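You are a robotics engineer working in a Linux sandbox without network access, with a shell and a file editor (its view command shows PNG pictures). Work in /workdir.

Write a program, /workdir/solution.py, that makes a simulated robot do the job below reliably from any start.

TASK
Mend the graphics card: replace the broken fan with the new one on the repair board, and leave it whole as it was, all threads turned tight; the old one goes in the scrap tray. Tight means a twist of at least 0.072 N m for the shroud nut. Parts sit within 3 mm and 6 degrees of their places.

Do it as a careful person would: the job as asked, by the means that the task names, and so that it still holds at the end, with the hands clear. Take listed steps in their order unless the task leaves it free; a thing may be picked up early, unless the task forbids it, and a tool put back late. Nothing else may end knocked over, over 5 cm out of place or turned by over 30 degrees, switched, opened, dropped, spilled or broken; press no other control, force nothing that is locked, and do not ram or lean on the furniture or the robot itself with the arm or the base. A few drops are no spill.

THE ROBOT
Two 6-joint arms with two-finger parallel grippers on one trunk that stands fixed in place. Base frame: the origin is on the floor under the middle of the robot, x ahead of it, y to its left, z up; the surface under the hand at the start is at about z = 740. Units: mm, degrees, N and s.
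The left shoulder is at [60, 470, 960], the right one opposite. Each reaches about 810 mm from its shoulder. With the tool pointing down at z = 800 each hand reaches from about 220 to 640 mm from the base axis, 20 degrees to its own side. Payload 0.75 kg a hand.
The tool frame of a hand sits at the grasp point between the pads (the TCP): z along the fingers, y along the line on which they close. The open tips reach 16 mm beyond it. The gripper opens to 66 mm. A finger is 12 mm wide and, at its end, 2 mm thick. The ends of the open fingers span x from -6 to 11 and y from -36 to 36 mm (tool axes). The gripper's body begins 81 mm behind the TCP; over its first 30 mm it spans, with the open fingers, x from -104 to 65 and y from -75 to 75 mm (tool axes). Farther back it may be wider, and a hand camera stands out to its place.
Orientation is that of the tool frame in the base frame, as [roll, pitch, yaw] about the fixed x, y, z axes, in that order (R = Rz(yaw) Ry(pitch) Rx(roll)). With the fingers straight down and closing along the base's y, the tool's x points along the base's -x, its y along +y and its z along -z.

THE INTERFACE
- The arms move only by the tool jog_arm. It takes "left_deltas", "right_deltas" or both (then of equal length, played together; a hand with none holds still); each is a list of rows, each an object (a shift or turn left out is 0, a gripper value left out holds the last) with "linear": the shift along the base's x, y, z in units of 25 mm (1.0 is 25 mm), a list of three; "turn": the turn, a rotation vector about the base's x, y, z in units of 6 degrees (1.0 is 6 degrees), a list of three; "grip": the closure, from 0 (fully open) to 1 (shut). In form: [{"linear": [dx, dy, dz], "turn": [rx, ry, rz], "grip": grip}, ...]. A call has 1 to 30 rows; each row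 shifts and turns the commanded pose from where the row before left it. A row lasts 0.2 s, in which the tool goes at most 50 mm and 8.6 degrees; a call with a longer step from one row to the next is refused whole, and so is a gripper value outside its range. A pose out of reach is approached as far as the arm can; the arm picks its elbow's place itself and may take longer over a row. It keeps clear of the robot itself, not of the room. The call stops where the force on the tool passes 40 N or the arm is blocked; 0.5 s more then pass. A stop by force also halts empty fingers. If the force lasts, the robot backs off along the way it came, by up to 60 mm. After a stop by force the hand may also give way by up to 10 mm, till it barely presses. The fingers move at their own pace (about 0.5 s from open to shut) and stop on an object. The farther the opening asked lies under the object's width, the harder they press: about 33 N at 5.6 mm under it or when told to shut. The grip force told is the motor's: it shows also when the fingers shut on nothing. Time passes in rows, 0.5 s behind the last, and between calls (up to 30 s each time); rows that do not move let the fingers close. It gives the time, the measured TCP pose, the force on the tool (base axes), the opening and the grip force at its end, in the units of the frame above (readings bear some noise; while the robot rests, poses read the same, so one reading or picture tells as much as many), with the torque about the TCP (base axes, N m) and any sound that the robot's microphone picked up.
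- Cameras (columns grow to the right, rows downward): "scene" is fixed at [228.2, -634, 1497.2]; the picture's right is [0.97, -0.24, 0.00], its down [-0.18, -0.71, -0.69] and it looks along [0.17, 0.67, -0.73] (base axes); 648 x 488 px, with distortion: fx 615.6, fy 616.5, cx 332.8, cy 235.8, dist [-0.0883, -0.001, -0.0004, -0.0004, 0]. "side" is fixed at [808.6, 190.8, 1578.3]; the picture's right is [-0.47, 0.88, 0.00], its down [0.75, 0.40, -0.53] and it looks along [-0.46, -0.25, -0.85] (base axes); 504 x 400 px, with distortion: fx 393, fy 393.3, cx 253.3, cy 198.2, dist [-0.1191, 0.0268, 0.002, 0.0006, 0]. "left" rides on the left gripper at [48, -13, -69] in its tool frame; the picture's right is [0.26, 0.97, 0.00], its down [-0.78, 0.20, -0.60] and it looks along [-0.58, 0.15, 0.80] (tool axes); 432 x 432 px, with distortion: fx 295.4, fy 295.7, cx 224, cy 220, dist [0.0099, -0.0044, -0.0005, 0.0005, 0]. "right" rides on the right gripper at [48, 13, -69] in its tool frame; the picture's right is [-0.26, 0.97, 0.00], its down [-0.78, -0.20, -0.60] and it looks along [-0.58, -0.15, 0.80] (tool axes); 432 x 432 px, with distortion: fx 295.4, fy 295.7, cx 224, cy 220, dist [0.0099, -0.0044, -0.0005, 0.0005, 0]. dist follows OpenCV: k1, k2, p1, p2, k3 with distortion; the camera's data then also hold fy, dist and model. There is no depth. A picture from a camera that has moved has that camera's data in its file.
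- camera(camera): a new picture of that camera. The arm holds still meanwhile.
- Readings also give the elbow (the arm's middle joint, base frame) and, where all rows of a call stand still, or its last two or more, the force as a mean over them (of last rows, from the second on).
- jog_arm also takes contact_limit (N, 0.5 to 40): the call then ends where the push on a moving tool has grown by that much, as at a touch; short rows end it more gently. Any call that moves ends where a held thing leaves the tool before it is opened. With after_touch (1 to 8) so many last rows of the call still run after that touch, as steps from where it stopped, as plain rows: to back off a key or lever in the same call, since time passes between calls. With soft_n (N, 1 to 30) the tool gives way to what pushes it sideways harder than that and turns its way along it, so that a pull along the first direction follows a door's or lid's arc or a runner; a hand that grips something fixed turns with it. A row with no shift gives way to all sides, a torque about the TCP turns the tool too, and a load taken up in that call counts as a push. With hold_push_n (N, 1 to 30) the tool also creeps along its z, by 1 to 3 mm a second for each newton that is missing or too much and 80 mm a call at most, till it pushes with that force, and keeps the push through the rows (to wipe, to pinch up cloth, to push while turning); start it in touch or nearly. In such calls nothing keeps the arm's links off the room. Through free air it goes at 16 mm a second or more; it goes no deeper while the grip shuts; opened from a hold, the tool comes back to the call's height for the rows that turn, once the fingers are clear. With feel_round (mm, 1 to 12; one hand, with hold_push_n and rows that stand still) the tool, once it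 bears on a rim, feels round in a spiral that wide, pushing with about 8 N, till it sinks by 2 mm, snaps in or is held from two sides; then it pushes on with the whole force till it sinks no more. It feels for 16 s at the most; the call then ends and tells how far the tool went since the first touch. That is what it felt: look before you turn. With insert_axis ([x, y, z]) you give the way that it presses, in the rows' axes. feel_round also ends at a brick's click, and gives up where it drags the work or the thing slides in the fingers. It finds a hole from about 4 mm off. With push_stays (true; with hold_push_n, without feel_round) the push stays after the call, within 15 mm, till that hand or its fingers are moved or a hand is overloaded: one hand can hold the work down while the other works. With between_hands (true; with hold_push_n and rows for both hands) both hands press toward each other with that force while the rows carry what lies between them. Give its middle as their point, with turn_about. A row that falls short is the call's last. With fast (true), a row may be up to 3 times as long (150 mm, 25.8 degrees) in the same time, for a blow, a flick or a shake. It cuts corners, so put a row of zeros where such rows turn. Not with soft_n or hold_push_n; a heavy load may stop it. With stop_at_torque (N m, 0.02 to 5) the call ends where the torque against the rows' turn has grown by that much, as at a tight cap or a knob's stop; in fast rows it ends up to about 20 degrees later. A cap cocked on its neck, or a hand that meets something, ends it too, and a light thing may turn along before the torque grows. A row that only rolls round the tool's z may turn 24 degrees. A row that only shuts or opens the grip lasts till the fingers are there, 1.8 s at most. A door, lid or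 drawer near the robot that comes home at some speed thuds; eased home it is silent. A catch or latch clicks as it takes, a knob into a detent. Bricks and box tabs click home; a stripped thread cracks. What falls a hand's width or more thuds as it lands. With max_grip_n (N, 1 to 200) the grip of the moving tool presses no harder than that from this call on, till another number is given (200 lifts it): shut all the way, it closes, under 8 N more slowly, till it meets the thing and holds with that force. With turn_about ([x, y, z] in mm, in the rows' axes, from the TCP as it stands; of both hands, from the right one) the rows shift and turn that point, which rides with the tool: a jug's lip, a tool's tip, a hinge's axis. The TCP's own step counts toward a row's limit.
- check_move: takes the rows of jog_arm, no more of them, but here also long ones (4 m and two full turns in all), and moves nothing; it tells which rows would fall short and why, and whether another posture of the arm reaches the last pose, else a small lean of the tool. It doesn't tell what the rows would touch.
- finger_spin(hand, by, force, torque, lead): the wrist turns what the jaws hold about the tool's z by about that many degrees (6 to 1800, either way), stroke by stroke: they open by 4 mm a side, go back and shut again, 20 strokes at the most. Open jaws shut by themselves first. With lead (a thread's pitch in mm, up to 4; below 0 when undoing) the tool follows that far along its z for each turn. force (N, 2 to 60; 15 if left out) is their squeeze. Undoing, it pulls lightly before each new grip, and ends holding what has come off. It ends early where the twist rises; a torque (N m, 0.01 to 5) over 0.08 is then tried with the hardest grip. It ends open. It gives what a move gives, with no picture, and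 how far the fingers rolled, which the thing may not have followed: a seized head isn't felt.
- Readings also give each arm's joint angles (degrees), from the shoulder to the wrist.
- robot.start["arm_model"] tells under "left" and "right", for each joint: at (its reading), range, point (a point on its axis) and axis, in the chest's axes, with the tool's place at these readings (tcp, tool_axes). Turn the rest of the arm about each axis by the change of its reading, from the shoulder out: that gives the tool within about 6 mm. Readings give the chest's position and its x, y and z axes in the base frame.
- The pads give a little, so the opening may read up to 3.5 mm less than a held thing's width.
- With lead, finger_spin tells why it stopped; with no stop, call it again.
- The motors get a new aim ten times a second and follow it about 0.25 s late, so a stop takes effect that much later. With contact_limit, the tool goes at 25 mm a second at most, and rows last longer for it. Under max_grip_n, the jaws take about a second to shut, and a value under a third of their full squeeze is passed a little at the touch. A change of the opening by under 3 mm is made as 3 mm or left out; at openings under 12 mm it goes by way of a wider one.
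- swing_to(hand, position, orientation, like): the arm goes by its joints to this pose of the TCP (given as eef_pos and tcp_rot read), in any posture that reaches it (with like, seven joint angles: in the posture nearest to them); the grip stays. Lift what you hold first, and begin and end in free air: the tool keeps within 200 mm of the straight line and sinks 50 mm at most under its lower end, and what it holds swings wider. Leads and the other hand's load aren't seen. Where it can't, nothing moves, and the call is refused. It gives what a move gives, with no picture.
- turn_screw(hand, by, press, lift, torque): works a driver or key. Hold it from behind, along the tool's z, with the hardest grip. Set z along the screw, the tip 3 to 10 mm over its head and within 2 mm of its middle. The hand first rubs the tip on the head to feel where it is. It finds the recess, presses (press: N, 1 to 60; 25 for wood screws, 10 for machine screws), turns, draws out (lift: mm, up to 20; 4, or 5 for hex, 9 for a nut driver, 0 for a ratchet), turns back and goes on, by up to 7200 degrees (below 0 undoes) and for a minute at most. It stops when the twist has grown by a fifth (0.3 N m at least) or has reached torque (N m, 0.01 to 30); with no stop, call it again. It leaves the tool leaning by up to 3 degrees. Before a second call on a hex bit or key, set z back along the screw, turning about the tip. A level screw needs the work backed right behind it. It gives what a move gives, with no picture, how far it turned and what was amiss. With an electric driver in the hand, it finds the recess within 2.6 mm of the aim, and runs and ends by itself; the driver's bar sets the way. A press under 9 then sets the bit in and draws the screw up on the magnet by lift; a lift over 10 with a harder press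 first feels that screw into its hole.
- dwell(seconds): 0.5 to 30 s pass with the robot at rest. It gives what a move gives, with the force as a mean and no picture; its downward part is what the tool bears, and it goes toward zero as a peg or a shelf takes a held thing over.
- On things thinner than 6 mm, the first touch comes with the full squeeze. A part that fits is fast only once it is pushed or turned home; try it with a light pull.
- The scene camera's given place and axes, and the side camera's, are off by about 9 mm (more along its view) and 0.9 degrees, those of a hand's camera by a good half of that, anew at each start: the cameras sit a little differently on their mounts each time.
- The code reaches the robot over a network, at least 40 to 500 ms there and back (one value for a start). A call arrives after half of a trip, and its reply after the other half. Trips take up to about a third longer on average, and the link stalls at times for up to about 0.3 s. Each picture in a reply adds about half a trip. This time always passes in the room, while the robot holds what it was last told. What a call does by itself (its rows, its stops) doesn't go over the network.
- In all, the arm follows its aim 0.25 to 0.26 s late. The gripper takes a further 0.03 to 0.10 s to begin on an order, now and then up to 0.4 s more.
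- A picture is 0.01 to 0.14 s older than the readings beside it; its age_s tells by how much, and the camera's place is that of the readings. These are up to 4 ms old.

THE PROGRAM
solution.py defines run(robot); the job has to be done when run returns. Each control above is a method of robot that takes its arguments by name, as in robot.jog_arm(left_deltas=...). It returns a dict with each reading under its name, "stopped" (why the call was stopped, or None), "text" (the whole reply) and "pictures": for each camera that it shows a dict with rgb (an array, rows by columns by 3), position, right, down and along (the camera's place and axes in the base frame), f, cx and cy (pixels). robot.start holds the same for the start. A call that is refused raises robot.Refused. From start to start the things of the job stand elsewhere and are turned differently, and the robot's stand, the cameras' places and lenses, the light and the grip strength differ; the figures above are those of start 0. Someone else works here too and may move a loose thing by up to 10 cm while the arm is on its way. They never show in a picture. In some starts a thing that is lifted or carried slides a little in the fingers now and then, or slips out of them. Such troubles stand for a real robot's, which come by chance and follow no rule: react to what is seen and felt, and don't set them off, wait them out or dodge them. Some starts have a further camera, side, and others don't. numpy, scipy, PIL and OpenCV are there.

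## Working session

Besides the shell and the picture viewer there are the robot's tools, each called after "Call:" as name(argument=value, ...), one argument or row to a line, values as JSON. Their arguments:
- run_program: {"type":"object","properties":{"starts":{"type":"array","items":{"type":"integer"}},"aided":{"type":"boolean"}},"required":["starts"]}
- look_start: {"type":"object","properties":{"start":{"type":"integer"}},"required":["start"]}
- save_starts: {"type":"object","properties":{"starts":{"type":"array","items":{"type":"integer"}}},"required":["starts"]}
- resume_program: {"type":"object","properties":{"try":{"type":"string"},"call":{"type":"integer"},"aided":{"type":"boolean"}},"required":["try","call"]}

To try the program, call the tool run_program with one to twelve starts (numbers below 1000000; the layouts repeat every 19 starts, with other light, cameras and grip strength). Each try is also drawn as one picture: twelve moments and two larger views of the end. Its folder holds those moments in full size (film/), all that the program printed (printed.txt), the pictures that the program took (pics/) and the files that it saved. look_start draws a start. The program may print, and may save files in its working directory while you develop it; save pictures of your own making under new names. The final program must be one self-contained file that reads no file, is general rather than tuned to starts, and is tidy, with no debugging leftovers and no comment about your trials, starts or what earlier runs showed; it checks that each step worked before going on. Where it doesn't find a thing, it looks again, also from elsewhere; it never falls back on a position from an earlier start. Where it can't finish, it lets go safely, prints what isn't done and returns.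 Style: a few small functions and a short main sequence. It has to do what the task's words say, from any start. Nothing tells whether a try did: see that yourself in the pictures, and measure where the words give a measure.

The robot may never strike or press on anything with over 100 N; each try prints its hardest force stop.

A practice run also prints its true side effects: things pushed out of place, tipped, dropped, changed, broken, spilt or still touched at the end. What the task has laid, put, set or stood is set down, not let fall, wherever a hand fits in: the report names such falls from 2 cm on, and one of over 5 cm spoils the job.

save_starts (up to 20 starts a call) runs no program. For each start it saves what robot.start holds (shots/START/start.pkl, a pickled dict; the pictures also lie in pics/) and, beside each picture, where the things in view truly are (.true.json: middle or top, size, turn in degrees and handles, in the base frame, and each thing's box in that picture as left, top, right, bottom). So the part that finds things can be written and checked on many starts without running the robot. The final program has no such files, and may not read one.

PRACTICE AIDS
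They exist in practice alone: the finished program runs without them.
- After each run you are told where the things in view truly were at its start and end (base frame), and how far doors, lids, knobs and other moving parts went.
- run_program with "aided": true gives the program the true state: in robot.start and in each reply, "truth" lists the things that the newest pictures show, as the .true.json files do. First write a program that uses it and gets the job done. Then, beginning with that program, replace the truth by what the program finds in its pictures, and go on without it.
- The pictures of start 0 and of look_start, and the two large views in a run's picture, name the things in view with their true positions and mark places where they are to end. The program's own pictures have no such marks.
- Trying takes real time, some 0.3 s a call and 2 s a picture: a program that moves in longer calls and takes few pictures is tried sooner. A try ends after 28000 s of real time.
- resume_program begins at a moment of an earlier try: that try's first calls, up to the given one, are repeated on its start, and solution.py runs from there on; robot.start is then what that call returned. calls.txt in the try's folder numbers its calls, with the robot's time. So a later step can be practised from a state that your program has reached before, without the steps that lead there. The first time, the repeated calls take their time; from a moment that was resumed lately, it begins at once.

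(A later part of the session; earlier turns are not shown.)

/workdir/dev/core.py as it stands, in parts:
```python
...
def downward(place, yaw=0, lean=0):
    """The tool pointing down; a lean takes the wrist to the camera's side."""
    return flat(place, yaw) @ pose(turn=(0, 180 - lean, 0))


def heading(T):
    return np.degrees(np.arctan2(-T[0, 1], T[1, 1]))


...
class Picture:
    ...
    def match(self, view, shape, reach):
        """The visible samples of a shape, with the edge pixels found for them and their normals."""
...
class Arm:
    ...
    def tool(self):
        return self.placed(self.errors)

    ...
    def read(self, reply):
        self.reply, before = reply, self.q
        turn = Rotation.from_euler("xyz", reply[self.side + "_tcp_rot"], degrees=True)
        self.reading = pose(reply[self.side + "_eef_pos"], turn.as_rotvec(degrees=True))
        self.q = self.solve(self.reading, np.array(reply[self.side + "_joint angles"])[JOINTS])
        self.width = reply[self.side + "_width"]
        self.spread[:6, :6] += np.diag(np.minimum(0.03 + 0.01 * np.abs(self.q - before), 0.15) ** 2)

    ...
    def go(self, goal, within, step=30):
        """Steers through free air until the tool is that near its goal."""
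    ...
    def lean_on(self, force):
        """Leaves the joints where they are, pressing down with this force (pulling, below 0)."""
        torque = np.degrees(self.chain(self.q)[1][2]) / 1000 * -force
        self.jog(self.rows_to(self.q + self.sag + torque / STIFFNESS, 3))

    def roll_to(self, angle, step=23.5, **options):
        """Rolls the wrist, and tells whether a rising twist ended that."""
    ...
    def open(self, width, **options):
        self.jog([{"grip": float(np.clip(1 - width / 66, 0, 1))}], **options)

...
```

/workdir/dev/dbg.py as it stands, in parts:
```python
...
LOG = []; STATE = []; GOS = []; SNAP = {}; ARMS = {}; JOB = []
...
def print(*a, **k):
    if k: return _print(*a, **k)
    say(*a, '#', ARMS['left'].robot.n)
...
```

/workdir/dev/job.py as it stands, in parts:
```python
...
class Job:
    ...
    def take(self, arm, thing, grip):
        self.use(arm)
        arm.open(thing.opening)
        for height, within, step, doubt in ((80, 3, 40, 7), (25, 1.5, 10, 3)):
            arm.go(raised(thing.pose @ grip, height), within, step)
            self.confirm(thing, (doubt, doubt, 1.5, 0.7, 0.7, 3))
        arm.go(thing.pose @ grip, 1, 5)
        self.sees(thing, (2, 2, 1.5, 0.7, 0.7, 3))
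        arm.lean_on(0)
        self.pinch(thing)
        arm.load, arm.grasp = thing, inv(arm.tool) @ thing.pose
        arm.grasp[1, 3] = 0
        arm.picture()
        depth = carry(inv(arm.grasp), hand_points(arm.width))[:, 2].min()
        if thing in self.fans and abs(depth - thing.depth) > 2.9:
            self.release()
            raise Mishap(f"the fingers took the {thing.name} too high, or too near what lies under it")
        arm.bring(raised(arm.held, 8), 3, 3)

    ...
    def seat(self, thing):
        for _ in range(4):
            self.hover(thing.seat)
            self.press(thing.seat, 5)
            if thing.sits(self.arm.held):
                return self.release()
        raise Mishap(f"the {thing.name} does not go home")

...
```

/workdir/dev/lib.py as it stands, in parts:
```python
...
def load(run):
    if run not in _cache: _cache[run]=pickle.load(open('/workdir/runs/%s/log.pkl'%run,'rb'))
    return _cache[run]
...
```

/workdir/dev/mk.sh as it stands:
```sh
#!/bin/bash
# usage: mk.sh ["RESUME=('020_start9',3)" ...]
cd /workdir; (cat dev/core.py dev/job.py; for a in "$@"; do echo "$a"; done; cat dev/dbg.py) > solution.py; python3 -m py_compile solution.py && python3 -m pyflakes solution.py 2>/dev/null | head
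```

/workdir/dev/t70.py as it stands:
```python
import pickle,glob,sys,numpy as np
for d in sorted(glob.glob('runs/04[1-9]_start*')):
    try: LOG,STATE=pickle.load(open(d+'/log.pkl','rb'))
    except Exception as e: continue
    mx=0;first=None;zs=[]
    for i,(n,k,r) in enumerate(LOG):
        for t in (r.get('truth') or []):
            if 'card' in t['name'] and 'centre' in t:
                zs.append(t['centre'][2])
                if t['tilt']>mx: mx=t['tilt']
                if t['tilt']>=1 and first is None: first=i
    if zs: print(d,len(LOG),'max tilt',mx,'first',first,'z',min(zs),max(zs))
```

```bash
cd /workdir && cat > dev/t72.py <<'E'
import pickle,glob,sys,re,numpy as np
np.set_printoptions(precision=2,suppress=True,linewidth=220)
R=[]
for d in sorted(glob.glob('runs/04[3-9]_start*')):
    try: LOG,STATE=pickle.load(open(d+'/log.pkl','rb'))
    except Exception as e: continue
    step=0
    for l in open(d+'/log.txt'):
        if l.startswith('STEP'): step=l.split()[2]
        m=re.match(r'rolled (\w+) # (\d+) tool \[(.*?)\] roll (\S+) w \S+ z (\S+)',l)
        if m:
            side,n=m[1],int(m[2]); z=float(m[3].split()[2]); off=float(m[5])-z
            if n+3>=len(LOG): continue
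            rows=LOG[n+3][1].get(side+'_deltas',[])
            if len(rows)>=10 and LOG[n+3][2][side+'_width']>20:
                zs=[LOG[n+i][2][side+'_eef_pos'][2]-off for i in range(4)]
                R.append((min(zs[1:]),d,step,n,np.array(zs)))
R.sort(key=lambda r:r[0])
print(len(R))
for r in R[:25]: print(*r[1:])
for s in ('take_off','fasten'):
    Z=np.array([r[4] for r in R if r[2]==s]); print(s,len(Z),np.percentile(Z,[0,1,10,50,90,99,100],axis=0), np.percentile(Z[:,2]-Z[:,0],[0,1,10,50,90,99,100]))
E
python3 dev/t72.py
```

```text
1618
runs/045_start253 fasten 464 [62.72 57.12 58.52 57.62]
runs/045_start253 fasten 456 [63.74 58.14 58.04 57.74]
runs/043_start228 fasten 644 [62.89 62.99 58.29 67.29]
runs/047_start266 fasten 639 [61.83 60.73 58.33 63.53]
runs/043_start228 fasten 652 [62.21 62.21 58.41 67.71]
runs/043_start233 fasten 616 [63.23 60.83 58.43 62.63]
runs/043_start228 fasten 628 [63.88 63.88 58.48 69.38]
runs/043_start228 fasten 636 [62.58 62.48 58.48 66.08]
runs/045_start254 fasten 627 [62.75 60.85 58.55 59.95]
runs/045_start248 take_off 82 [62.77 61.47 60.87 58.57]
runs/045_start251 take_off 159 [62.03 62.23 62.13 58.93]
runs/045_start254 take_off 157 [62.47 62.47 63.77 58.97]
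runs/049_start272 take_off 66 [62.03 62.03 61.33 59.13]
runs/045_start252 fasten 654 [63.14 60.94 59.14 62.94]
runs/045_start252 fasten 661 [62.71 62.51 59.21 63.31]
runs/047_start259 take_off 66 [62.23 62.23 59.53 60.53]
runs/043_start229 take_off 66 [62.66 62.66 62.06 59.66]
runs/049_start273 fasten 545 [60.68 60.68 59.68 62.58]
runs/049_start270 fasten 537 [62.89 59.69 61.59 61.29]
runs/043_start228 fasten 599 [67.16 66.96 59.76 69.06]
runs/049_start270 fasten 530 [63.37 59.87 59.87 61.07]
runs/043_start227 take_off 224 [63.62 62.12 62.12 59.92]
runs/043_start309 fasten 611 [62.53 59.93 59.93 62.03]
runs/045_start247 fasten 607 [62.84 62.34 59.94 65.94]
runs/045_start250 fasten 498 [60.86 60.86 59.96 60.96]
take_off 850 [[60.11 60.16 59.53 58.57]
 [61.45 61.27 61.22 60.2 ]
 [62.9  62.78 62.87 62.75]
 [65.25 65.12 65.27 65.26]
 [67.35 67.32 67.54 67.56]
 [68.47 68.47 69.69 69.54]
 [69.18 69.92 71.62 73.58]] [-3.6  -2.15 -0.6   0.    0.9   2.85  4.3 ]
fasten 768 [[60.6  57.12 58.04 57.62]
 [61.75 60.64 58.54 60.53]
 [62.89 62.61 62.1  62.57]
 [64.75 64.56 64.5  64.9 ]
 [66.38 66.28 66.58 67.04]
 [67.79 67.68 68.68 69.05]
 [68.47 68.47 71.52 70.44]] [-7.4  -4.63 -1.7  -0.1   0.7   3.13  5.8 ]
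```

```bash
cd /workdir && python3 - <<'E'
p='dev/job.py'; s=open(p).read()
old='''        arm.lean_on(0)
        arm.roll_to(roll)
'''
new='''        arm.lean_on(0)
        if arm.tool[2, 3] < 62.5:   # the fingertips must not sweep the shroud
            arm.go(downward((*nut.seat[:2, 3], 66), heading(arm.tool)), 1.5, 4)
        arm.roll_to(roll)
'''
assert s.count(old)==1
open(p,'w').write(s.replace(old,new))
E
cp dev/job.py dev/job_v13.py; cp dev/core.py dev/core_v13.py; dev/mk.sh
```

```text
(no output)
```

Call:
run_program(
  starts=[273,280,281,282,283,284,285,286,287,288,289,290],
  aided=true,
)

```text
start 273: the program ran to its end; ended at 1110 s after 646 calls; force stops 0; side effects: none; picture: runs/050_start273/film.png
truly, at the start (base frame, mm): fan shroud middle [393.0, 72.0, 783.0], turned -90.0 degrees; fan middle [348.0, 295.0, 754.0], turned -71.0 degrees; fan middle [393.0, 41.0, 780.0], turned -90.0 degrees; shroud nut middle [393.0, 141.0, 799.0], turned -90.0 degrees; shroud nut middle [393.0, 3.0, 799.0], turned -90.0 degrees; broken fan middle [393.0, 103.0, 780.0], turned -90.0 degrees; scrap tray top [453.0, -163.0, 752.0], turned -90.0 degrees; graphics card middle [389.0, 73.0, 777.0], turned -90.0 degrees; repair board middle [413.0, 72.0, 752.0], turned -90.0 degrees; scrap tray middle [453.0, -163.0, 760.0], turned -90.0 degrees; graphics card leaflet middle [723.0, 119.0, 873.0], turned -78.0 degrees
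truly, at the end (base frame, mm): fan shroud middle [392.0, 72.0, 783.0], turned -90.0 degrees; fan middle [392.0, 104.0, 780.0], turned -90.0 degrees; fan middle [392.0, 42.0, 780.0], turned -90.0 degrees; shroud nut middle [393.0, 142.0, 799.0], turned 161.0 degrees; shroud nut middle [392.0, 4.0, 799.0], turned 161.0 degrees; broken fan middle [454.0, -163.0, 758.0], turned -91.0 degrees; scrap tray top [453.0, -163.0, 752.0], turned -90.0 degrees; scrap tray middle [453.0, -163.0, 760.0], turned -90.0 degrees; graphics card middle [388.0, 74.0, 777.0], turned -90.0 degrees; repair board middle [413.0, 72.0, 752.0], turned -90.0 degrees; yellow plug middle [562.0, -627.0, 745.0], turned -90.0 degrees; graphics card leaflet middle [723.0, 119.0, 873.0], turned -78.0 degrees

start 280: the program ran to its end; ended at 1062 s after 639 calls; force stops 0; side effects: none; picture: runs/050_start280/film.png
truly, at the start (base frame, mm): fan shroud middle [393.0, 22.0, 783.0], turned -90.0 degrees; fan middle [312.0, 219.0, 754.0], turned -142.0 degrees; fan middle [393.0, -9.0, 780.0], turned -90.0 degrees; shroud nut middle [393.0, 91.0, 799.0], turned -90.0 degrees; shroud nut middle [393.0, -47.0, 799.0], turned -90.0 degrees; broken fan middle [393.0, 53.0, 780.0], turned -90.0 degrees; scrap tray top [453.0, -213.0, 752.0], turned -90.0 degrees; scrap tray middle [453.0, -213.0, 760.0], turned -90.0 degrees; graphics card middle [389.0, 23.0, 777.0], turned -90.0 degrees; repair board middle [413.0, 22.0, 752.0], turned -90.0 degrees; graphics card leaflet middle [711.0, 21.0, 873.0], turned -87.0 degrees
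truly, at the end (base frame, mm): fan shroud middle [394.0, 23.0, 783.0], turned -90.0 degrees; fan middle [394.0, 53.0, 780.0], turned -180.0 degrees; fan middle [393.0, -8.0, 780.0], turned -90.0 degrees; shroud nut middle [393.0, 91.0, 799.0], turned -172.0 degrees; shroud nut middle [393.0, -47.0, 799.0], turned -121.0 degrees; broken fan middle [454.0, -212.0, 758.0], turned -90.0 degrees; scrap tray top [453.0, -213.0, 752.0], turned -90.0 degrees; scrap tray middle [453.0, -213.0, 760.0], turned -90.0 degrees; graphics card middle [389.0, 23.0, 777.0], turned -90.0 degrees; repair board middle [413.0, 22.0, 752.0], turned -90.0 degrees; yellow plug middle [562.0, -677.0, 745.0], turned -90.0 degrees

start 281: the program ran to its end; ended at 1017 s after 656 calls; force stops 0; side effects: none; picture: runs/050_start281/film.png
truly, at the start (base frame, mm): fan shroud middle [343.0, 22.0, 783.0], turned -90.0 degrees; fan middle [379.0, 263.0, 754.0], turned -80.0 degrees; fan middle [343.0, -9.0, 780.0], turned -90.0 degrees; shroud nut middle [343.0, 91.0, 799.0], turned -90.0 degrees; shroud nut middle [343.0, -47.0, 799.0], turned -90.0 degrees; broken fan middle [343.0, 53.0, 780.0], turned -90.0 degrees; scrap tray top [403.0, -213.0, 752.0], turned -90.0 degrees; graphics card middle [339.0, 23.0, 777.0], turned -90.0 degrees; repair board middle [363.0, 22.0, 752.0], turned -90.0 degrees; scrap tray middle [403.0, -213.0, 760.0], turned -90.0 degrees; graphics card leaflet middle [651.0, 148.0, 873.0], turned -85.0 degrees
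truly, at the end (base frame, mm): fan shroud middle [344.0, 21.0, 783.0], turned -90.0 degrees; fan middle [343.0, 53.0, 780.0], turned -90.0 degrees; fan middle [344.0, -8.0, 780.0], turned -90.0 degrees; shroud nut middle [343.0, 91.0, 799.0], turned -178.0 degrees; shroud nut middle [343.0, -47.0, 799.0], turned -121.0 degrees; broken fan middle [404.0, -211.0, 758.0], turned -90.0 degrees; scrap tray top [403.0, -213.0, 752.0], turned -90.0 degrees; scrap tray middle [403.0, -213.0, 760.0], turned -90.0 degrees; graphics card leaflet middle [651.0, 148.0, 873.0], turned -85.0 degrees; graphics card middle [339.0, 23.0, 777.0], turned -90.0 degrees; repair board middle [363.0, 22.0, 752.0], turned -90.0 degrees; yellow plug middle [512.0, -677.0, 745.0], turned -90.0 degrees

start 282: the program ran to its end; ended at 1091 s after 656 calls; force stops 0; side effects: none; picture: runs/050_start282/film.png
truly, at the start (base frame, mm): fan shroud middle [393.0, -28.0, 783.0], turned -90.0 degrees; fan middle [324.0, 187.0, 754.0], turned -175.0 degrees; fan middle [393.0, -59.0, 780.0], turned -90.0 degrees; shroud nut middle [393.0, 41.0, 799.0], turned -90.0 degrees; shroud nut middle [393.0, -97.0, 799.0], turned -90.0 degrees; broken fan middle [393.0, 3.0, 780.0], turned -90.0 degrees; scrap tray top [453.0, -263.0, 752.0], turned -90.0 degrees; graphics card middle [389.0, -27.0, 777.0], turned -90.0 degrees; repair board middle [413.0, -28.0, 752.0], turned -90.0 degrees; scrap tray middle [453.0, -263.0, 760.0], turned -90.0 degrees; graphics card leaflet middle [717.0, -15.0, 873.0], turned -87.0 degrees
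truly, at the end (base frame, mm): fan shroud middle [392.0, -26.0, 783.0], turned -90.0 degrees; fan middle [392.0, 4.0, 780.0], turned 180.0 degrees; fan middle [392.0, -58.0, 780.0], turned -90.0 degrees; shroud nut middle [393.0, 42.0, 799.0], turned 175.0 degrees; shroud nut middle [393.0, -96.0, 799.0], turned -120.0 degrees; broken fan middle [454.0, -258.0, 758.0], turned -90.0 degrees; scrap tray top [453.0, -263.0, 752.0], turned -90.0 degrees; scrap tray middle [453.0, -263.0, 760.0], turned -90.0 degrees; graphics card middle [389.0, -26.0, 777.0], turned -90.0 degrees; repair board middle [413.0, -28.0, 752.0], turned -90.0 degrees; yellow plug middle [562.0, -727.0, 745.0], turned -90.0 degrees

start 283: the program ran to its end; ended at 1042 s after 639 calls; force stops 0; side effects: none; picture: runs/050_start283/film.png
truly, at the start (base frame, mm): fan shroud middle [343.0, 22.0, 783.0], turned -90.0 degrees; fan middle [297.0, 249.0, 754.0], turned 96.0 degrees; fan middle [343.0, -9.0, 780.0], turned -90.0 degrees; shroud nut middle [343.0, 91.0, 799.0], turned -90.0 degrees; shroud nut middle [343.0, -47.0, 799.0], turned -90.0 degrees; broken fan middle [343.0, 53.0, 780.0], turned -90.0 degrees; scrap tray top [403.0, -213.0, 752.0], turned -90.0 degrees; scrap tray middle [403.0, -213.0, 760.0], turned -90.0 degrees; graphics card middle [339.0, 23.0, 777.0], turned -90.0 degrees; repair board middle [363.0, 22.0, 752.0], turned -90.0 degrees; graphics card leaflet middle [650.0, -80.0, 873.0], turned -87.0 degrees
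truly, at the end (base frame, mm): fan shroud middle [344.0, 21.0, 783.0], turned -90.0 degrees; fan middle [344.0, 53.0, 780.0], turned 90.0 degrees; fan middle [344.0, -9.0, 780.0], turned -90.0 degrees; shroud nut middle [343.0, 91.0, 799.0], turned -175.0 degrees; shroud nut middle [343.0, -47.0, 799.0], turned -124.0 degrees; broken fan middle [403.0, -214.0, 758.0], turned -90.0 degrees; scrap tray top [403.0, -213.0, 752.0], turned -90.0 degrees; scrap tray middle [403.0, -213.0, 760.0], turned -90.0 degrees; graphics card leaflet middle [650.0, -80.0, 873.0], turned -87.0 degrees; graphics card middle [339.0, 23.0, 777.0], turned -90.0 degrees; repair board middle [363.0, 22.0, 752.0], turned -90.0 degrees; yellow plug middle [512.0, -677.0, 745.0], turned -90.0 degrees
the fingers took the broken fan too high, or too near what lies under it # 288

start 284: the program ran to its end; ended at 963 s after 644 calls; force stops 0; side effects: none; picture: runs/050_start284/film.png
truly, at the start (base frame, mm): fan shroud middle [393.0, 72.0, 783.0], turned -90.0 degrees; fan middle [398.0, 269.0, 754.0], turned -97.0 degrees; fan middle [393.0, 41.0, 780.0], turned -90.0 degrees; shroud nut middle [393.0, 141.0, 799.0], turned -90.0 degrees; shroud nut middle [393.0, 3.0, 799.0], turned -90.0 degrees; broken fan middle [393.0, 103.0, 780.0], turned -90.0 degrees; scrap tray top [453.0, -163.0, 752.0], turned -90.0 degrees; graphics card middle [389.0, 73.0, 777.0], turned -90.0 degrees; scrap tray middle [453.0, -163.0, 760.0], turned -90.0 degrees; repair board middle [413.0, 72.0, 752.0], turned -90.0 degrees; graphics card leaflet middle [697.0, 120.0, 873.0], turned -86.0 degrees
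truly, at the end (base frame, mm): fan shroud middle [392.0, 74.0, 783.0], turned -90.0 degrees; fan middle [392.0, 104.0, 780.0], turned -90.0 degrees; fan middle [392.0, 42.0, 780.0], turned -90.0 degrees; shroud nut middle [392.0, 142.0, 799.0], turned 161.0 degrees; shroud nut middle [392.0, 4.0, 799.0], turned -174.0 degrees; broken fan middle [451.0, -164.0, 758.0], turned -90.0 degrees; scrap tray top [453.0, -162.0, 752.0], turned -90.0 degrees; scrap tray middle [453.0, -162.0, 760.0], turned -90.0 degrees; graphics card middle [388.0, 74.0, 777.0], turned -90.0 degrees; repair board middle [413.0, 73.0, 752.0], turned -90.0 degrees; graphics card leaflet middle [697.0, 120.0, 873.0], turned -86.0 degrees; yellow plug middle [562.0, -627.0, 745.0], turned -90.0 degrees

start 285: the program ran to its end; ended at 1113 s after 762 calls; force stops 0; side effects: none; picture: runs/050_start285/film.png
truly, at the start (base frame, mm): fan shroud middle [443.0, -28.0, 783.0], turned -90.0 degrees; fan middle [350.0, 172.0, 754.0], turned 0.0 degrees; fan middle [443.0, -59.0, 780.0], turned -90.0 degrees; shroud nut middle [443.0, 41.0, 799.0], turned -90.0 degrees; shroud nut middle [443.0, -97.0, 799.0], turned -90.0 degrees; broken fan middle [443.0, 3.0, 780.0], turned -90.0 degrees; scrap tray top [503.0, -263.0, 752.0], turned -90.0 degrees; graphics card middle [439.0, -27.0, 777.0], turned -90.0 degrees; repair board middle [463.0, -28.0, 752.0], turned -90.0 degrees; scrap tray middle [503.0, -263.0, 760.0], turned -90.0 degrees; graphics card leaflet middle [744.0, 26.0, 873.0], turned -86.0 degrees
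truly, at the end (base frame, mm): fan shroud middle [442.0, -27.0, 783.0], turned -90.0 degrees; fan middle [442.0, 3.0, 780.0], turned 0.0 degrees; fan middle [442.0, -59.0, 780.0], turned -90.0 degrees; shroud nut middle [442.0, 42.0, 799.0], turned 170.0 degrees; shroud nut middle [443.0, -96.0, 799.0], turned -102.0 degrees; broken fan middle [504.0, -260.0, 758.0], turned -90.0 degrees; scrap tray top [503.0, -263.0, 752.0], turned -90.0 degrees; scrap tray middle [503.0, -263.0, 760.0], turned -90.0 degrees; graphics card middle [438.0, -26.0, 777.0], turned -90.0 degrees; repair board middle [463.0, -28.0, 752.0], turned -90.0 degrees; graphics card leaflet middle [744.0, 26.0, 873.0], turned -86.0 degrees; yellow plug middle [612.0, -727.0, 745.0], turned -90.0 degrees
the left nut does not find its thread # 470

start 286: the program ran to its end; ended at 1025 s after 628 calls; force stops 0; side effects: none; picture: runs/050_start286/film.png
truly, at the start (base frame, mm): fan shroud middle [393.0, -28.0, 783.0], turned -90.0 degrees; fan middle [314.0, 160.0, 754.0], turned 169.0 degrees; fan middle [393.0, -59.0, 780.0], turned -90.0 degrees; shroud nut middle [393.0, 41.0, 799.0], turned -90.0 degrees; shroud nut middle [393.0, -97.0, 799.0], turned -90.0 degrees; broken fan middle [393.0, 3.0, 780.0], turned -90.0 degrees; scrap tray top [453.0, -263.0, 752.0], turned -90.0 degrees; scrap tray middle [453.0, -263.0, 760.0], turned -90.0 degrees; graphics card middle [389.0, -27.0, 777.0], turned -90.0 degrees; repair board middle [413.0, -28.0, 752.0], turned -90.0 degrees
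truly, at the end (base frame, mm): fan shroud middle [394.0, -26.0, 783.0], turned -90.0 degrees; fan middle [394.0, 5.0, 780.0], turned 180.0 degrees; fan middle [394.0, -57.0, 780.0], turned -90.0 degrees; shroud nut middle [394.0, 42.0, 799.0], turned 155.0 degrees; shroud nut middle [394.0, -96.0, 799.0], turned -116.0 degrees; broken fan middle [454.0, -262.0, 758.0], turned -91.0 degrees; scrap tray top [453.0, -262.0, 752.0], turned -90.0 degrees; scrap tray middle [453.0, -262.0, 760.0], turned -90.0 degrees; graphics card middle [390.0, -26.0, 777.0], turned -90.0 degrees; repair board middle [413.0, -27.0, 752.0], turned -90.0 degrees; yellow plug middle [562.0, -727.0, 745.0], turned -90.0 degrees

start 287: the program ran to its end; ended at 1075 s after 679 calls; force stops 0; side effects: none; picture: runs/050_start287/film.png
truly, at the start (base frame, mm): fan shroud middle [343.0, -128.0, 783.0], turned -90.0 degrees; fan middle [296.0, 137.0, 754.0], turned -26.0 degrees; fan middle [343.0, -159.0, 780.0], turned -90.0 degrees; shroud nut middle [343.0, -59.0, 799.0], turned -90.0 degrees; shroud nut middle [343.0, -197.0, 799.0], turned -90.0 degrees; broken fan middle [343.0, -97.0, 780.0], turned -90.0 degrees; scrap tray top [403.0, -363.0, 752.0], turned -90.0 degrees; graphics card middle [339.0, -127.0, 777.0], turned -90.0 degrees; repair board middle [363.0, -128.0, 752.0], turned -90.0 degrees; scrap tray middle [403.0, -363.0, 760.0], turned -90.0 degrees; graphics card leaflet middle [658.0, -157.0, 873.0], turned -86.0 degrees
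truly, at the end (base frame, mm): fan shroud middle [343.0, -130.0, 783.0], turned -90.0 degrees; fan middle [342.0, -99.0, 780.0], turned 0.0 degrees; fan middle [342.0, -161.0, 780.0], turned -90.0 degrees; shroud nut middle [342.0, -60.0, 799.0], turned -121.0 degrees; shroud nut middle [342.0, -198.0, 799.0], turned -107.0 degrees; broken fan middle [402.0, -366.0, 758.0], turned -90.0 degrees; scrap tray top [402.0, -364.0, 752.0], turned -90.0 degrees; scrap tray middle [402.0, -364.0, 760.0], turned -90.0 degrees; graphics card middle [338.0, -128.0, 777.0], turned -90.0 degrees; repair board middle [362.0, -129.0, 752.0], turned -90.0 degrees; graphics card leaflet middle [658.0, -157.0, 873.0], turned -86.0 degrees

start 288: the program ran to its end; ended at 1029 s after 656 calls; force stops 0; side effects: none; picture: runs/050_start288/film.png
truly, at the start (base frame, mm): fan shroud middle [443.0, -28.0, 783.0], turned -90.0 degrees; fan middle [371.0, 229.0, 754.0], turned -86.0 degrees; fan middle [443.0, -59.0, 780.0], turned -90.0 degrees; shroud nut middle [443.0, 41.0, 799.0], turned -90.0 degrees; shroud nut middle [443.0, -97.0, 799.0], turned -90.0 degrees; broken fan middle [443.0, 3.0, 780.0], turned -90.0 degrees; scrap tray top [503.0, -263.0, 752.0], turned -90.0 degrees; graphics card middle [439.0, -27.0, 777.0], turned -90.0 degrees; repair board middle [463.0, -28.0, 752.0], turned -90.0 degrees; scrap tray middle [503.0, -263.0, 760.0], turned -90.0 degrees
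truly, at the end (base frame, mm): fan shroud middle [443.0, -27.0, 783.0], turned -90.0 degrees; fan middle [442.0, 4.0, 780.0], turned -90.0 degrees; fan middle [442.0, -58.0, 780.0], turned -90.0 degrees; shroud nut middle [443.0, 41.0, 799.0], turned 162.0 degrees; shroud nut middle [443.0, -97.0, 799.0], turned -106.0 degrees; broken fan middle [503.0, -262.0, 758.0], turned -90.0 degrees; scrap tray top [503.0, -263.0, 752.0], turned -90.0 degrees; scrap tray middle [503.0, -263.0, 760.0], turned -90.0 degrees; graphics card middle [439.0, -27.0, 777.0], turned -90.0 degrees; repair board middle [463.0, -28.0, 752.0], turned -90.0 degrees; yellow plug middle [612.0, -727.0, 745.0], turned -90.0 degrees

start 289: the program ran to its end; ended at 995 s after 667 calls; force stops 0; side effects: none; picture: runs/050_start289/film.png
truly, at the start (base frame, mm): fan shroud middle [393.0, 72.0, 783.0], turned -90.0 degrees; fan middle [391.0, 295.0, 754.0], turned 53.0 degrees; fan middle [393.0, 41.0, 780.0], turned -90.0 degrees; shroud nut middle [393.0, 141.0, 799.0], turned -90.0 degrees; shroud nut middle [393.0, 3.0, 799.0], turned -90.0 degrees; broken fan middle [393.0, 103.0, 780.0], turned -90.0 degrees; scrap tray top [453.0, -163.0, 752.0], turned -90.0 degrees; scrap tray middle [453.0, -163.0, 760.0], turned -90.0 degrees; graphics card middle [389.0, 73.0, 777.0], turned -90.0 degrees; repair board middle [413.0, 72.0, 752.0], turned -90.0 degrees; graphics card leaflet middle [729.0, -23.0, 873.0], turned -79.0 degrees
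truly, at the end (base frame, mm): fan shroud middle [392.0, 74.0, 783.0], turned -90.0 degrees; fan middle [392.0, 105.0, 780.0], turned 90.0 degrees; fan middle [392.0, 43.0, 780.0], turned -90.0 degrees; shroud nut middle [393.0, 142.0, 799.0], turned 133.0 degrees; shroud nut middle [392.0, 4.0, 799.0], turned -170.0 degrees; broken fan middle [454.0, -161.0, 758.0], turned -90.0 degrees; scrap tray top [453.0, -162.0, 752.0], turned -90.0 degrees; scrap tray middle [453.0, -162.0, 760.0], turned -90.0 degrees; graphics card middle [388.0, 74.0, 777.0], turned -90.0 degrees; repair board middle [413.0, 73.0, 752.0], turned -90.0 degrees; graphics card leaflet middle [729.0, -23.0, 873.0], turned -79.0 degrees; yellow plug middle [562.0, -627.0, 745.0], turned -90.0 degrees

start 290: the program ran to its end; ended at 1122 s after 712 calls; force stops 0; side effects: none; picture: runs/050_start290/film.png
truly, at the start (base frame, mm): fan shroud middle [393.0, 22.0, 783.0], turned -90.0 degrees; fan middle [391.0, 253.0, 754.0], turned 130.0 degrees; fan middle [393.0, -9.0, 780.0], turned -90.0 degrees; shroud nut middle [393.0, 91.0, 799.0], turned -90.0 degrees; shroud nut middle [393.0, -47.0, 799.0], turned -90.0 degrees; broken fan middle [393.0, 53.0, 780.0], turned -90.0 degrees; scrap tray top [453.0, -213.0, 752.0], turned -90.0 degrees; graphics card middle [389.0, 23.0, 777.0], turned -90.0 degrees; scrap tray middle [453.0, -213.0, 760.0], turned -90.0 degrees; repair board middle [413.0, 22.0, 752.0], turned -90.0 degrees; graphics card leaflet middle [731.0, 58.0, 873.0], turned -75.0 degrees
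truly, at the end (base frame, mm): fan shroud middle [392.0, 22.0, 783.0], turned -90.0 degrees; fan middle [392.0, 53.0, 780.0], turned 90.0 degrees; fan middle [392.0, -9.0, 780.0], turned -90.0 degrees; shroud nut middle [393.0, 91.0, 799.0], turned 157.0 degrees; shroud nut middle [392.0, -47.0, 799.0], turned -121.0 degrees; broken fan middle [454.0, -213.0, 758.0], turned -89.0 degrees; scrap tray top [453.0, -213.0, 752.0], turned -90.0 degrees; scrap tray middle [453.0, -213.0, 760.0], turned -90.0 degrees; graphics card middle [389.0, 23.0, 777.0], turned -90.0 degrees; repair board middle [413.0, 22.0, 752.0], turned -90.0 degrees; yellow plug middle [562.0, -677.0, 745.0], turned -90.0 degrees
the fingers took the broken fan too high, or too near what lies under it # 299
the fingers took the broken fan too high, or too near what lies under it # 325
the fingers took the broken fan too high, or too near what lies under it # 344
```

```bash
cd /workdir && cat dev/t67.py && python3 dev/t67.py 050 | tail -40; sed -i 's#runs/04\[1-9\]_start\*#runs/05*_start*#' dev/t70.py; python3 dev/t70.py
```

```text
import re,glob,ast
for f in sorted(glob.glob('runs/049*/log.txt')):
    for blk in open(f).read().split('STEP')[1:]:
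        if 'fasten' not in blk[:20]: continue
        k=0 if 'left' in blk[:25] else 1; out=[]; stop=''
        for l in blk.split('\n'):
            m=re.search(r"stop_at_torque': ([\d.]+).*row (\d+)",l)
            if m: stop='S%.2f/r%s'%(float(m.group(1)),m.group(2))
            if l.startswith('rolled'):
                t=ast.literal_eval(l[l.rindex('[('):]); t=sorted(t,key=lambda a:-a[1]); t=t[0] if k==0 else t[-1]
                out.append('%s %d'%(stop,t[3])); stop=''
        print(f[9:17],'LR'[k],len(out),'|'.join(out[-4:]))
start251 R 9  -158| -95|S0.08/r10 -169|S0.10/r3 -171
start251 L 9  177| -121|S0.08/r11 144|S0.10/r8 143
start269 R 9  -91| -28|S0.08/r11 -103|S0.10/r5 -106
start269 L 9  -163| -102|S0.08/r12 154|S0.10/r3 154
start270 R 9  -150| -87|S0.08/r9 -163|S0.10/r5 -168
start270 L 9  177| -120|S0.08/r9 160|S0.10/r12 156
start271 R 9  -93| -32|S0.08/r10 -115|S0.10/r3 -116
start271 L 9  -169| -106|S0.08/r10 163|S0.10/r4 161
start272 R 9  -92| -30|S0.08/r10 -105|S0.10/r4 -108
start272 L 9  -80| -16|S0.08/r13 -115|S0.10/r3 -115
start273 R 9  -47| 11|S0.08/r19 -171|S0.10/r3 -173
start273 L 11  167| -132|S0.08/r7 162|S0.10/r3 162
start274 R 9  -87| -24|S0.08/r10 -110|S0.10/r4 -112
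start274 L 9  -80| -14|S0.08/r11 -111|S0.10/r4 -114
start275 R 9  -89| -28|S0.08/r9 -112|S0.10/r3 -115
start275 L 9  -155| -91|S0.08/r11 -170|S0.10/r4 -173
start276 R 9  -89| -29|S0.08/r11 -130|S0.10/r3 -130
start276 L 9  -163| -104|S0.08/r10 169|S0.10/r3 169
start277 R 9  -82| -20|S0.08/r12 -115|S0.10/r7 -115
start277 L 9  -156| -93|S0.08/r11 -176|S0.10/r3 -178
start278 R 9  -98| -38|S0.08/r8 -105|S0.10/r6 -113
start278 L 9  -160| -98|S0.08/r10 -173|S0.10/r3 -174
start279 R 9  -76| -15|S0.08/r10 -105|S0.10/r3 -106
start279 L 9  -86| -22|S0.08/r11 -104|S0.10/r4 -108
runs/050_start273 647 max tilt 1 first 529 z 777.0 873.0
runs/050_start280 640 max tilt 1 first 590 z 777.0 873.0
runs/050_start281 657 max tilt 1 first 180 z 777.0 873.0
runs/050_start282 657 max tilt 1 first 220 z 777.0 873.0
runs/050_start283 640 max tilt 1 first 475 z 777.0 873.0
runs/050_start284 645 max tilt 1 first 114 z 777.0 873.0
runs/050_start285 763 max tilt 3 first 433 z 777.0 873.0
runs/050_start286 629 max tilt 1 first 612 z 777.0 873.0
runs/050_start287 680 max tilt 1 first 465 z 777.0 873.0
runs/050_start288 657 max tilt 1 first 591 z 777.0 873.0
runs/050_start289 668 max tilt 1 first 620 z 777.0 873.0
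runs/050_start290 713 max tilt 1 first 686 z 777.0 873.0
```

```bash
cd /workdir && awk '/^STEP 5/,/^STEP 6/' runs/050_start290/log.txt | cut -c1-220
```

```text
STEP 5 scrap broken fan # 277 t 430.5 cpu 38
  choose broken fan 16 ('right', 0, 0, 12, 'cramped', np.int64(0))
  choose broken fan 32 ('right', 0, 0, 12, 'cramped', np.int64(0))
  locate right # 282 True 165 0.88 1 jump [-1.72  1.34 -0.86 -0.   -0.01  0.09]
  refit broken fan # 282 0.87 by [ 0.06  0.06 -0.12  0.05 -0.12  0.01] at [ 0.06 31.06 25.88] [(394, 53, 780, -90, 0)]
  locate right # 284 True 183 0.80 1 jump [ 0.77 -0.64 -0.26  0.07  0.02 -0.09]
  refit broken fan # 284 0.82 by [-0.   -0.07  0.08 -0.08  0.   -0.06] at [ 0.06 30.99 25.96] [(394, 53, 780, -90, 0)]
  locate right # 290 True 171 0.73 1 jump [ 0.31 -0.23  0.14  0.08 -0.05 -0.07]
  refit broken fan # 290 0.69 by [ 0.03  0.02 -0.03  0.11 -0.06 -0.06] at [ 0.08 31.01 25.93] [(394, 53, 780, -90, 0)]
  held  broken fan # 293 0.75 by [-0.05 -0.4  -0.21  0.07  0.12 -0.04] [(393, 52, 780, -90, 0)]
  tips broken fan 0.4 sank [-0.02 -0.71 -3.69]
  locate right # 297 True 174 0.76 1 jump [-0.79  0.44 -0.13 -0.01 -0.01  0.11]
  refit broken fan # 297 0.82 by [ 0.12  0.17 -0.23 -0.19 -0.19 -0.08] at [-0.11 30.78 25.49] [(394, 52, 780, -90, 0)]
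the fingers took the broken fan too high, or too near what lies under it # 299
  choose broken fan 16 ('right', 0, 0, 12, 'cramped', np.int64(0))
  choose broken fan 32 ('right', 0, 0, 12, 'cramped', np.int64(0))
  locate right # 305 True 158 0.88 1 jump [-0.74  0.28  0.44  0.02  0.03  0.07]
  refit broken fan # 305 0.90 by [ 0.04  0.02 -0.06 -0.07 -0.08 -0.07] at [-0.07 30.8  25.43] [(394, 52, 780, -90, 0)]
  locate right # 308 True 176 0.79 1 jump [ 0.87 -0.66 -0.55  0.02 -0.03 -0.09]
  refit broken fan # 308 0.81 by [-0.01 -0.02  0.07  0.03  0.16  0.04] at [-0.09 30.78 25.5 ] [(394, 52, 780, -90, 0)]
  locate right # 316 True 169 0.72 1 jump [ 0.53 -0.13  0.13 -0.1   0.    0.03]
  refit broken fan # 316 0.74 by [ 0.04  0.11 -0.04  0.19 -0.08  0.06] at [-0.05 30.89 25.46] [(394, 52, 780, -90, 0)]
  held  broken fan # 319 0.70 by [ 0.02 -0.29  0.31 -0.04 -0.11 -0.07] [(394, 52, 780, -90, 0)]
  tips broken fan -0.1 sank [-0.21 -0.3  -1.79]
  locate right # 323 True 178 0.77 1 jump [-0.42  0.2   0.17  0.02  0.08  0.01]
  refit broken fan # 323 0.81 by [-0.12 -0.09  0.21  0.01  0.25  0.08] at [ 0.05 30.51 25.98] [(394, 52, 780, -90, 0)]
the fingers took the broken fan too high, or too near what lies under it # 325
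  choose broken fan 16 ('right', 0, 0, 12, 'cramped', np.int64(0))
  choose broken fan 32 ('right', 0, 0, 12, 'cramped', np.int64(0))
  locate right # 331 True 159 0.90 1 jump [-0.52  0.03 -0.08 -0.02  0.05  0.04]
  refit broken fan # 331 0.90 by [ 0.01 -0.03  0.1  -0.04 -0.02 -0.06] at [ 0.06 30.49 26.08] [(394, 52, 780, -90, 0)]
  locate right # 333 True 179 0.80 1 jump [ 0.85 -0.29  0.31  0.11 -0.03 -0.11]
  refit broken fan # 333 0.81 by [-0.01  0.01  0.02 -0.04 -0.01  0.01] at [ 0.04 30.49 26.1 ] [(394, 52, 780, -90, 0)]
  locate right # 335 True 176 0.74 1 jump [ 0.04 -0.19 -0.55 -0.02  0.01 -0.  ]
  refit broken fan # 335 0.72 by [-0.03  0.19 -0.14  0.14  0.17  0.04] at [ 0.02 30.68 25.97] [(394, 52, 780, -90, 0)]
  held  broken fan # 338 0.70 by [-0.01 -0.55 -0.57 -0.05 -0.04  0.25] [(392, 52, 780, -90, 0)]
  tips broken fan 0.4 sank [-0.83 -1.29 -4.35]
  locate right # 342 True 170 0.74 1 jump [-0.13  0.82 -0.78 -0.01 -0.04  0.11]
  refit broken fan # 342 0.81 by [ 0.17  0.29 -0.45 -0.12 -0.1  -0.01] at [-1.35 30.42 24.96] [(392, 52, 780, -90, 0)]
the fingers took the broken fan too high, or too near what lies under it # 344
  choose broken fan 16 ('right', 0, 0, 12, 'cramped', np.int64(0))
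  choose broken fan 32 ('right', 0, 0, 12, 'cramped', np.int64(0))
  locate right # 350 True 155 0.82 1 jump [-0.73  0.29 -0.41 -0.02  0.02  0.05]
  refit broken fan # 350 0.87 by [ 0.11  0.06 -0.18 -0.12 -0.03 -0.  ] at [-1.23 30.48 24.77] [(392, 52, 780, -90, 0)]
  locate right # 352 True 166 0.72 1 jump [ 1.03 -0.31  0.25  0.07 -0.05 -0.08]
  refit broken fan # 352 0.81 by [ 0.03  0.13 -0.13  0.16  0.01  0.02] at [-1.21 30.6  24.64] [(392, 52, 780, -90, 0)]
  locate right # 357 True 145 0.61 1 jump [ 0.05 -0.23  0.09 -0.03  0.03 -0.  ]
  refit broken fan # 357 0.69 by [ 0.    0.04 -0.    0.08 -0.07  0.01] at [-1.2  30.64 24.64] [(392, 52, 780, -90, 0)]
  held  broken fan # 360 0.74 by [-0.01 -0.08 -0.06 -0.01 -0.1  -0.05] [(393, 52, 780, -90, 0)]
  tips broken fan 3.5 sank [-0.2   0.11  0.69]
  held  broken fan # 363 0.86 by [-0.02  0.09 -0.13 -0.04  0.1   0.04] [(391, 53, 819, -90, 0)]
  locate right # 363 False 26 0.72 1 jump [0. 0. 0. 0. 0. 0.]
  held  broken fan # 368 0.98 by [ 0.03  0.09 -0.02  0.14 -0.07 -0.02] [(453, -227, 800, -90, 1)]
  locate right # 368 True 94 0.58 7 jump [ 0.75  0.34  2.25  0.22 -0.29 -0.09]
  held  broken fan # 369 0.98 by [-0.   -0.    0.01  0.01 -0.    0.01] [(453, -227, 800, -90, 1)]
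  locate right # 369 True 94 0.58 7 jump [-0.2  -0.36  0.01  0.02  0.   -0.05]
  refit scrap tray # 369 0.99 by [ 1.94  2.14 -0.15  0.37 -0.27 -0.11] at [  60.57 -233.99   -0.89] [(453, -213, 760, -90, 0)]
  held  broken fan # 373 0.96 by [ 0.02 -0.02 -0.02 -0.07 -0.05 -0.05] [(454, -212, 768, -90, 0)]
  locate right # 373 True 84 0.52 7 jump [ 0.34  0.03  0.12  0.04 -0.03 -0.03]
pressed right # 374 load [  60.44 -234.03    3.49    0.14   -0.05    0.46] roll -74.0 w 49.1 z 773.2 F [-3.6, -0.9, 8.5] 0.03 [(453, -213, 758, -90, 0)]
  locate right # 378 True 141 0.55 7 jump [-0.4  -1.12  0.14  0.01  0.02 -0.15]
  refit broken fan # 378 0.99 by [ 0.76 -1.49  0.42  0.01 -0.41 -0.  ] at [  61.22 -235.52    3.9 ] [(454, -213, 758, -89, 0)]
  locate right # 381 True 163 0.66 1 jump [-0.4   0.81  0.45  0.07  0.01  0.03]
  refit scrap tray # 381 1.00 by [-0.39 -1.46  0.65  0.04 -0.13 -0.1 ] at [  60.17 -235.45   -0.25] [(453, -213, 760, -90, 0)]
STEP 6 install new fan # 381 t 558.4 cpu 48
```

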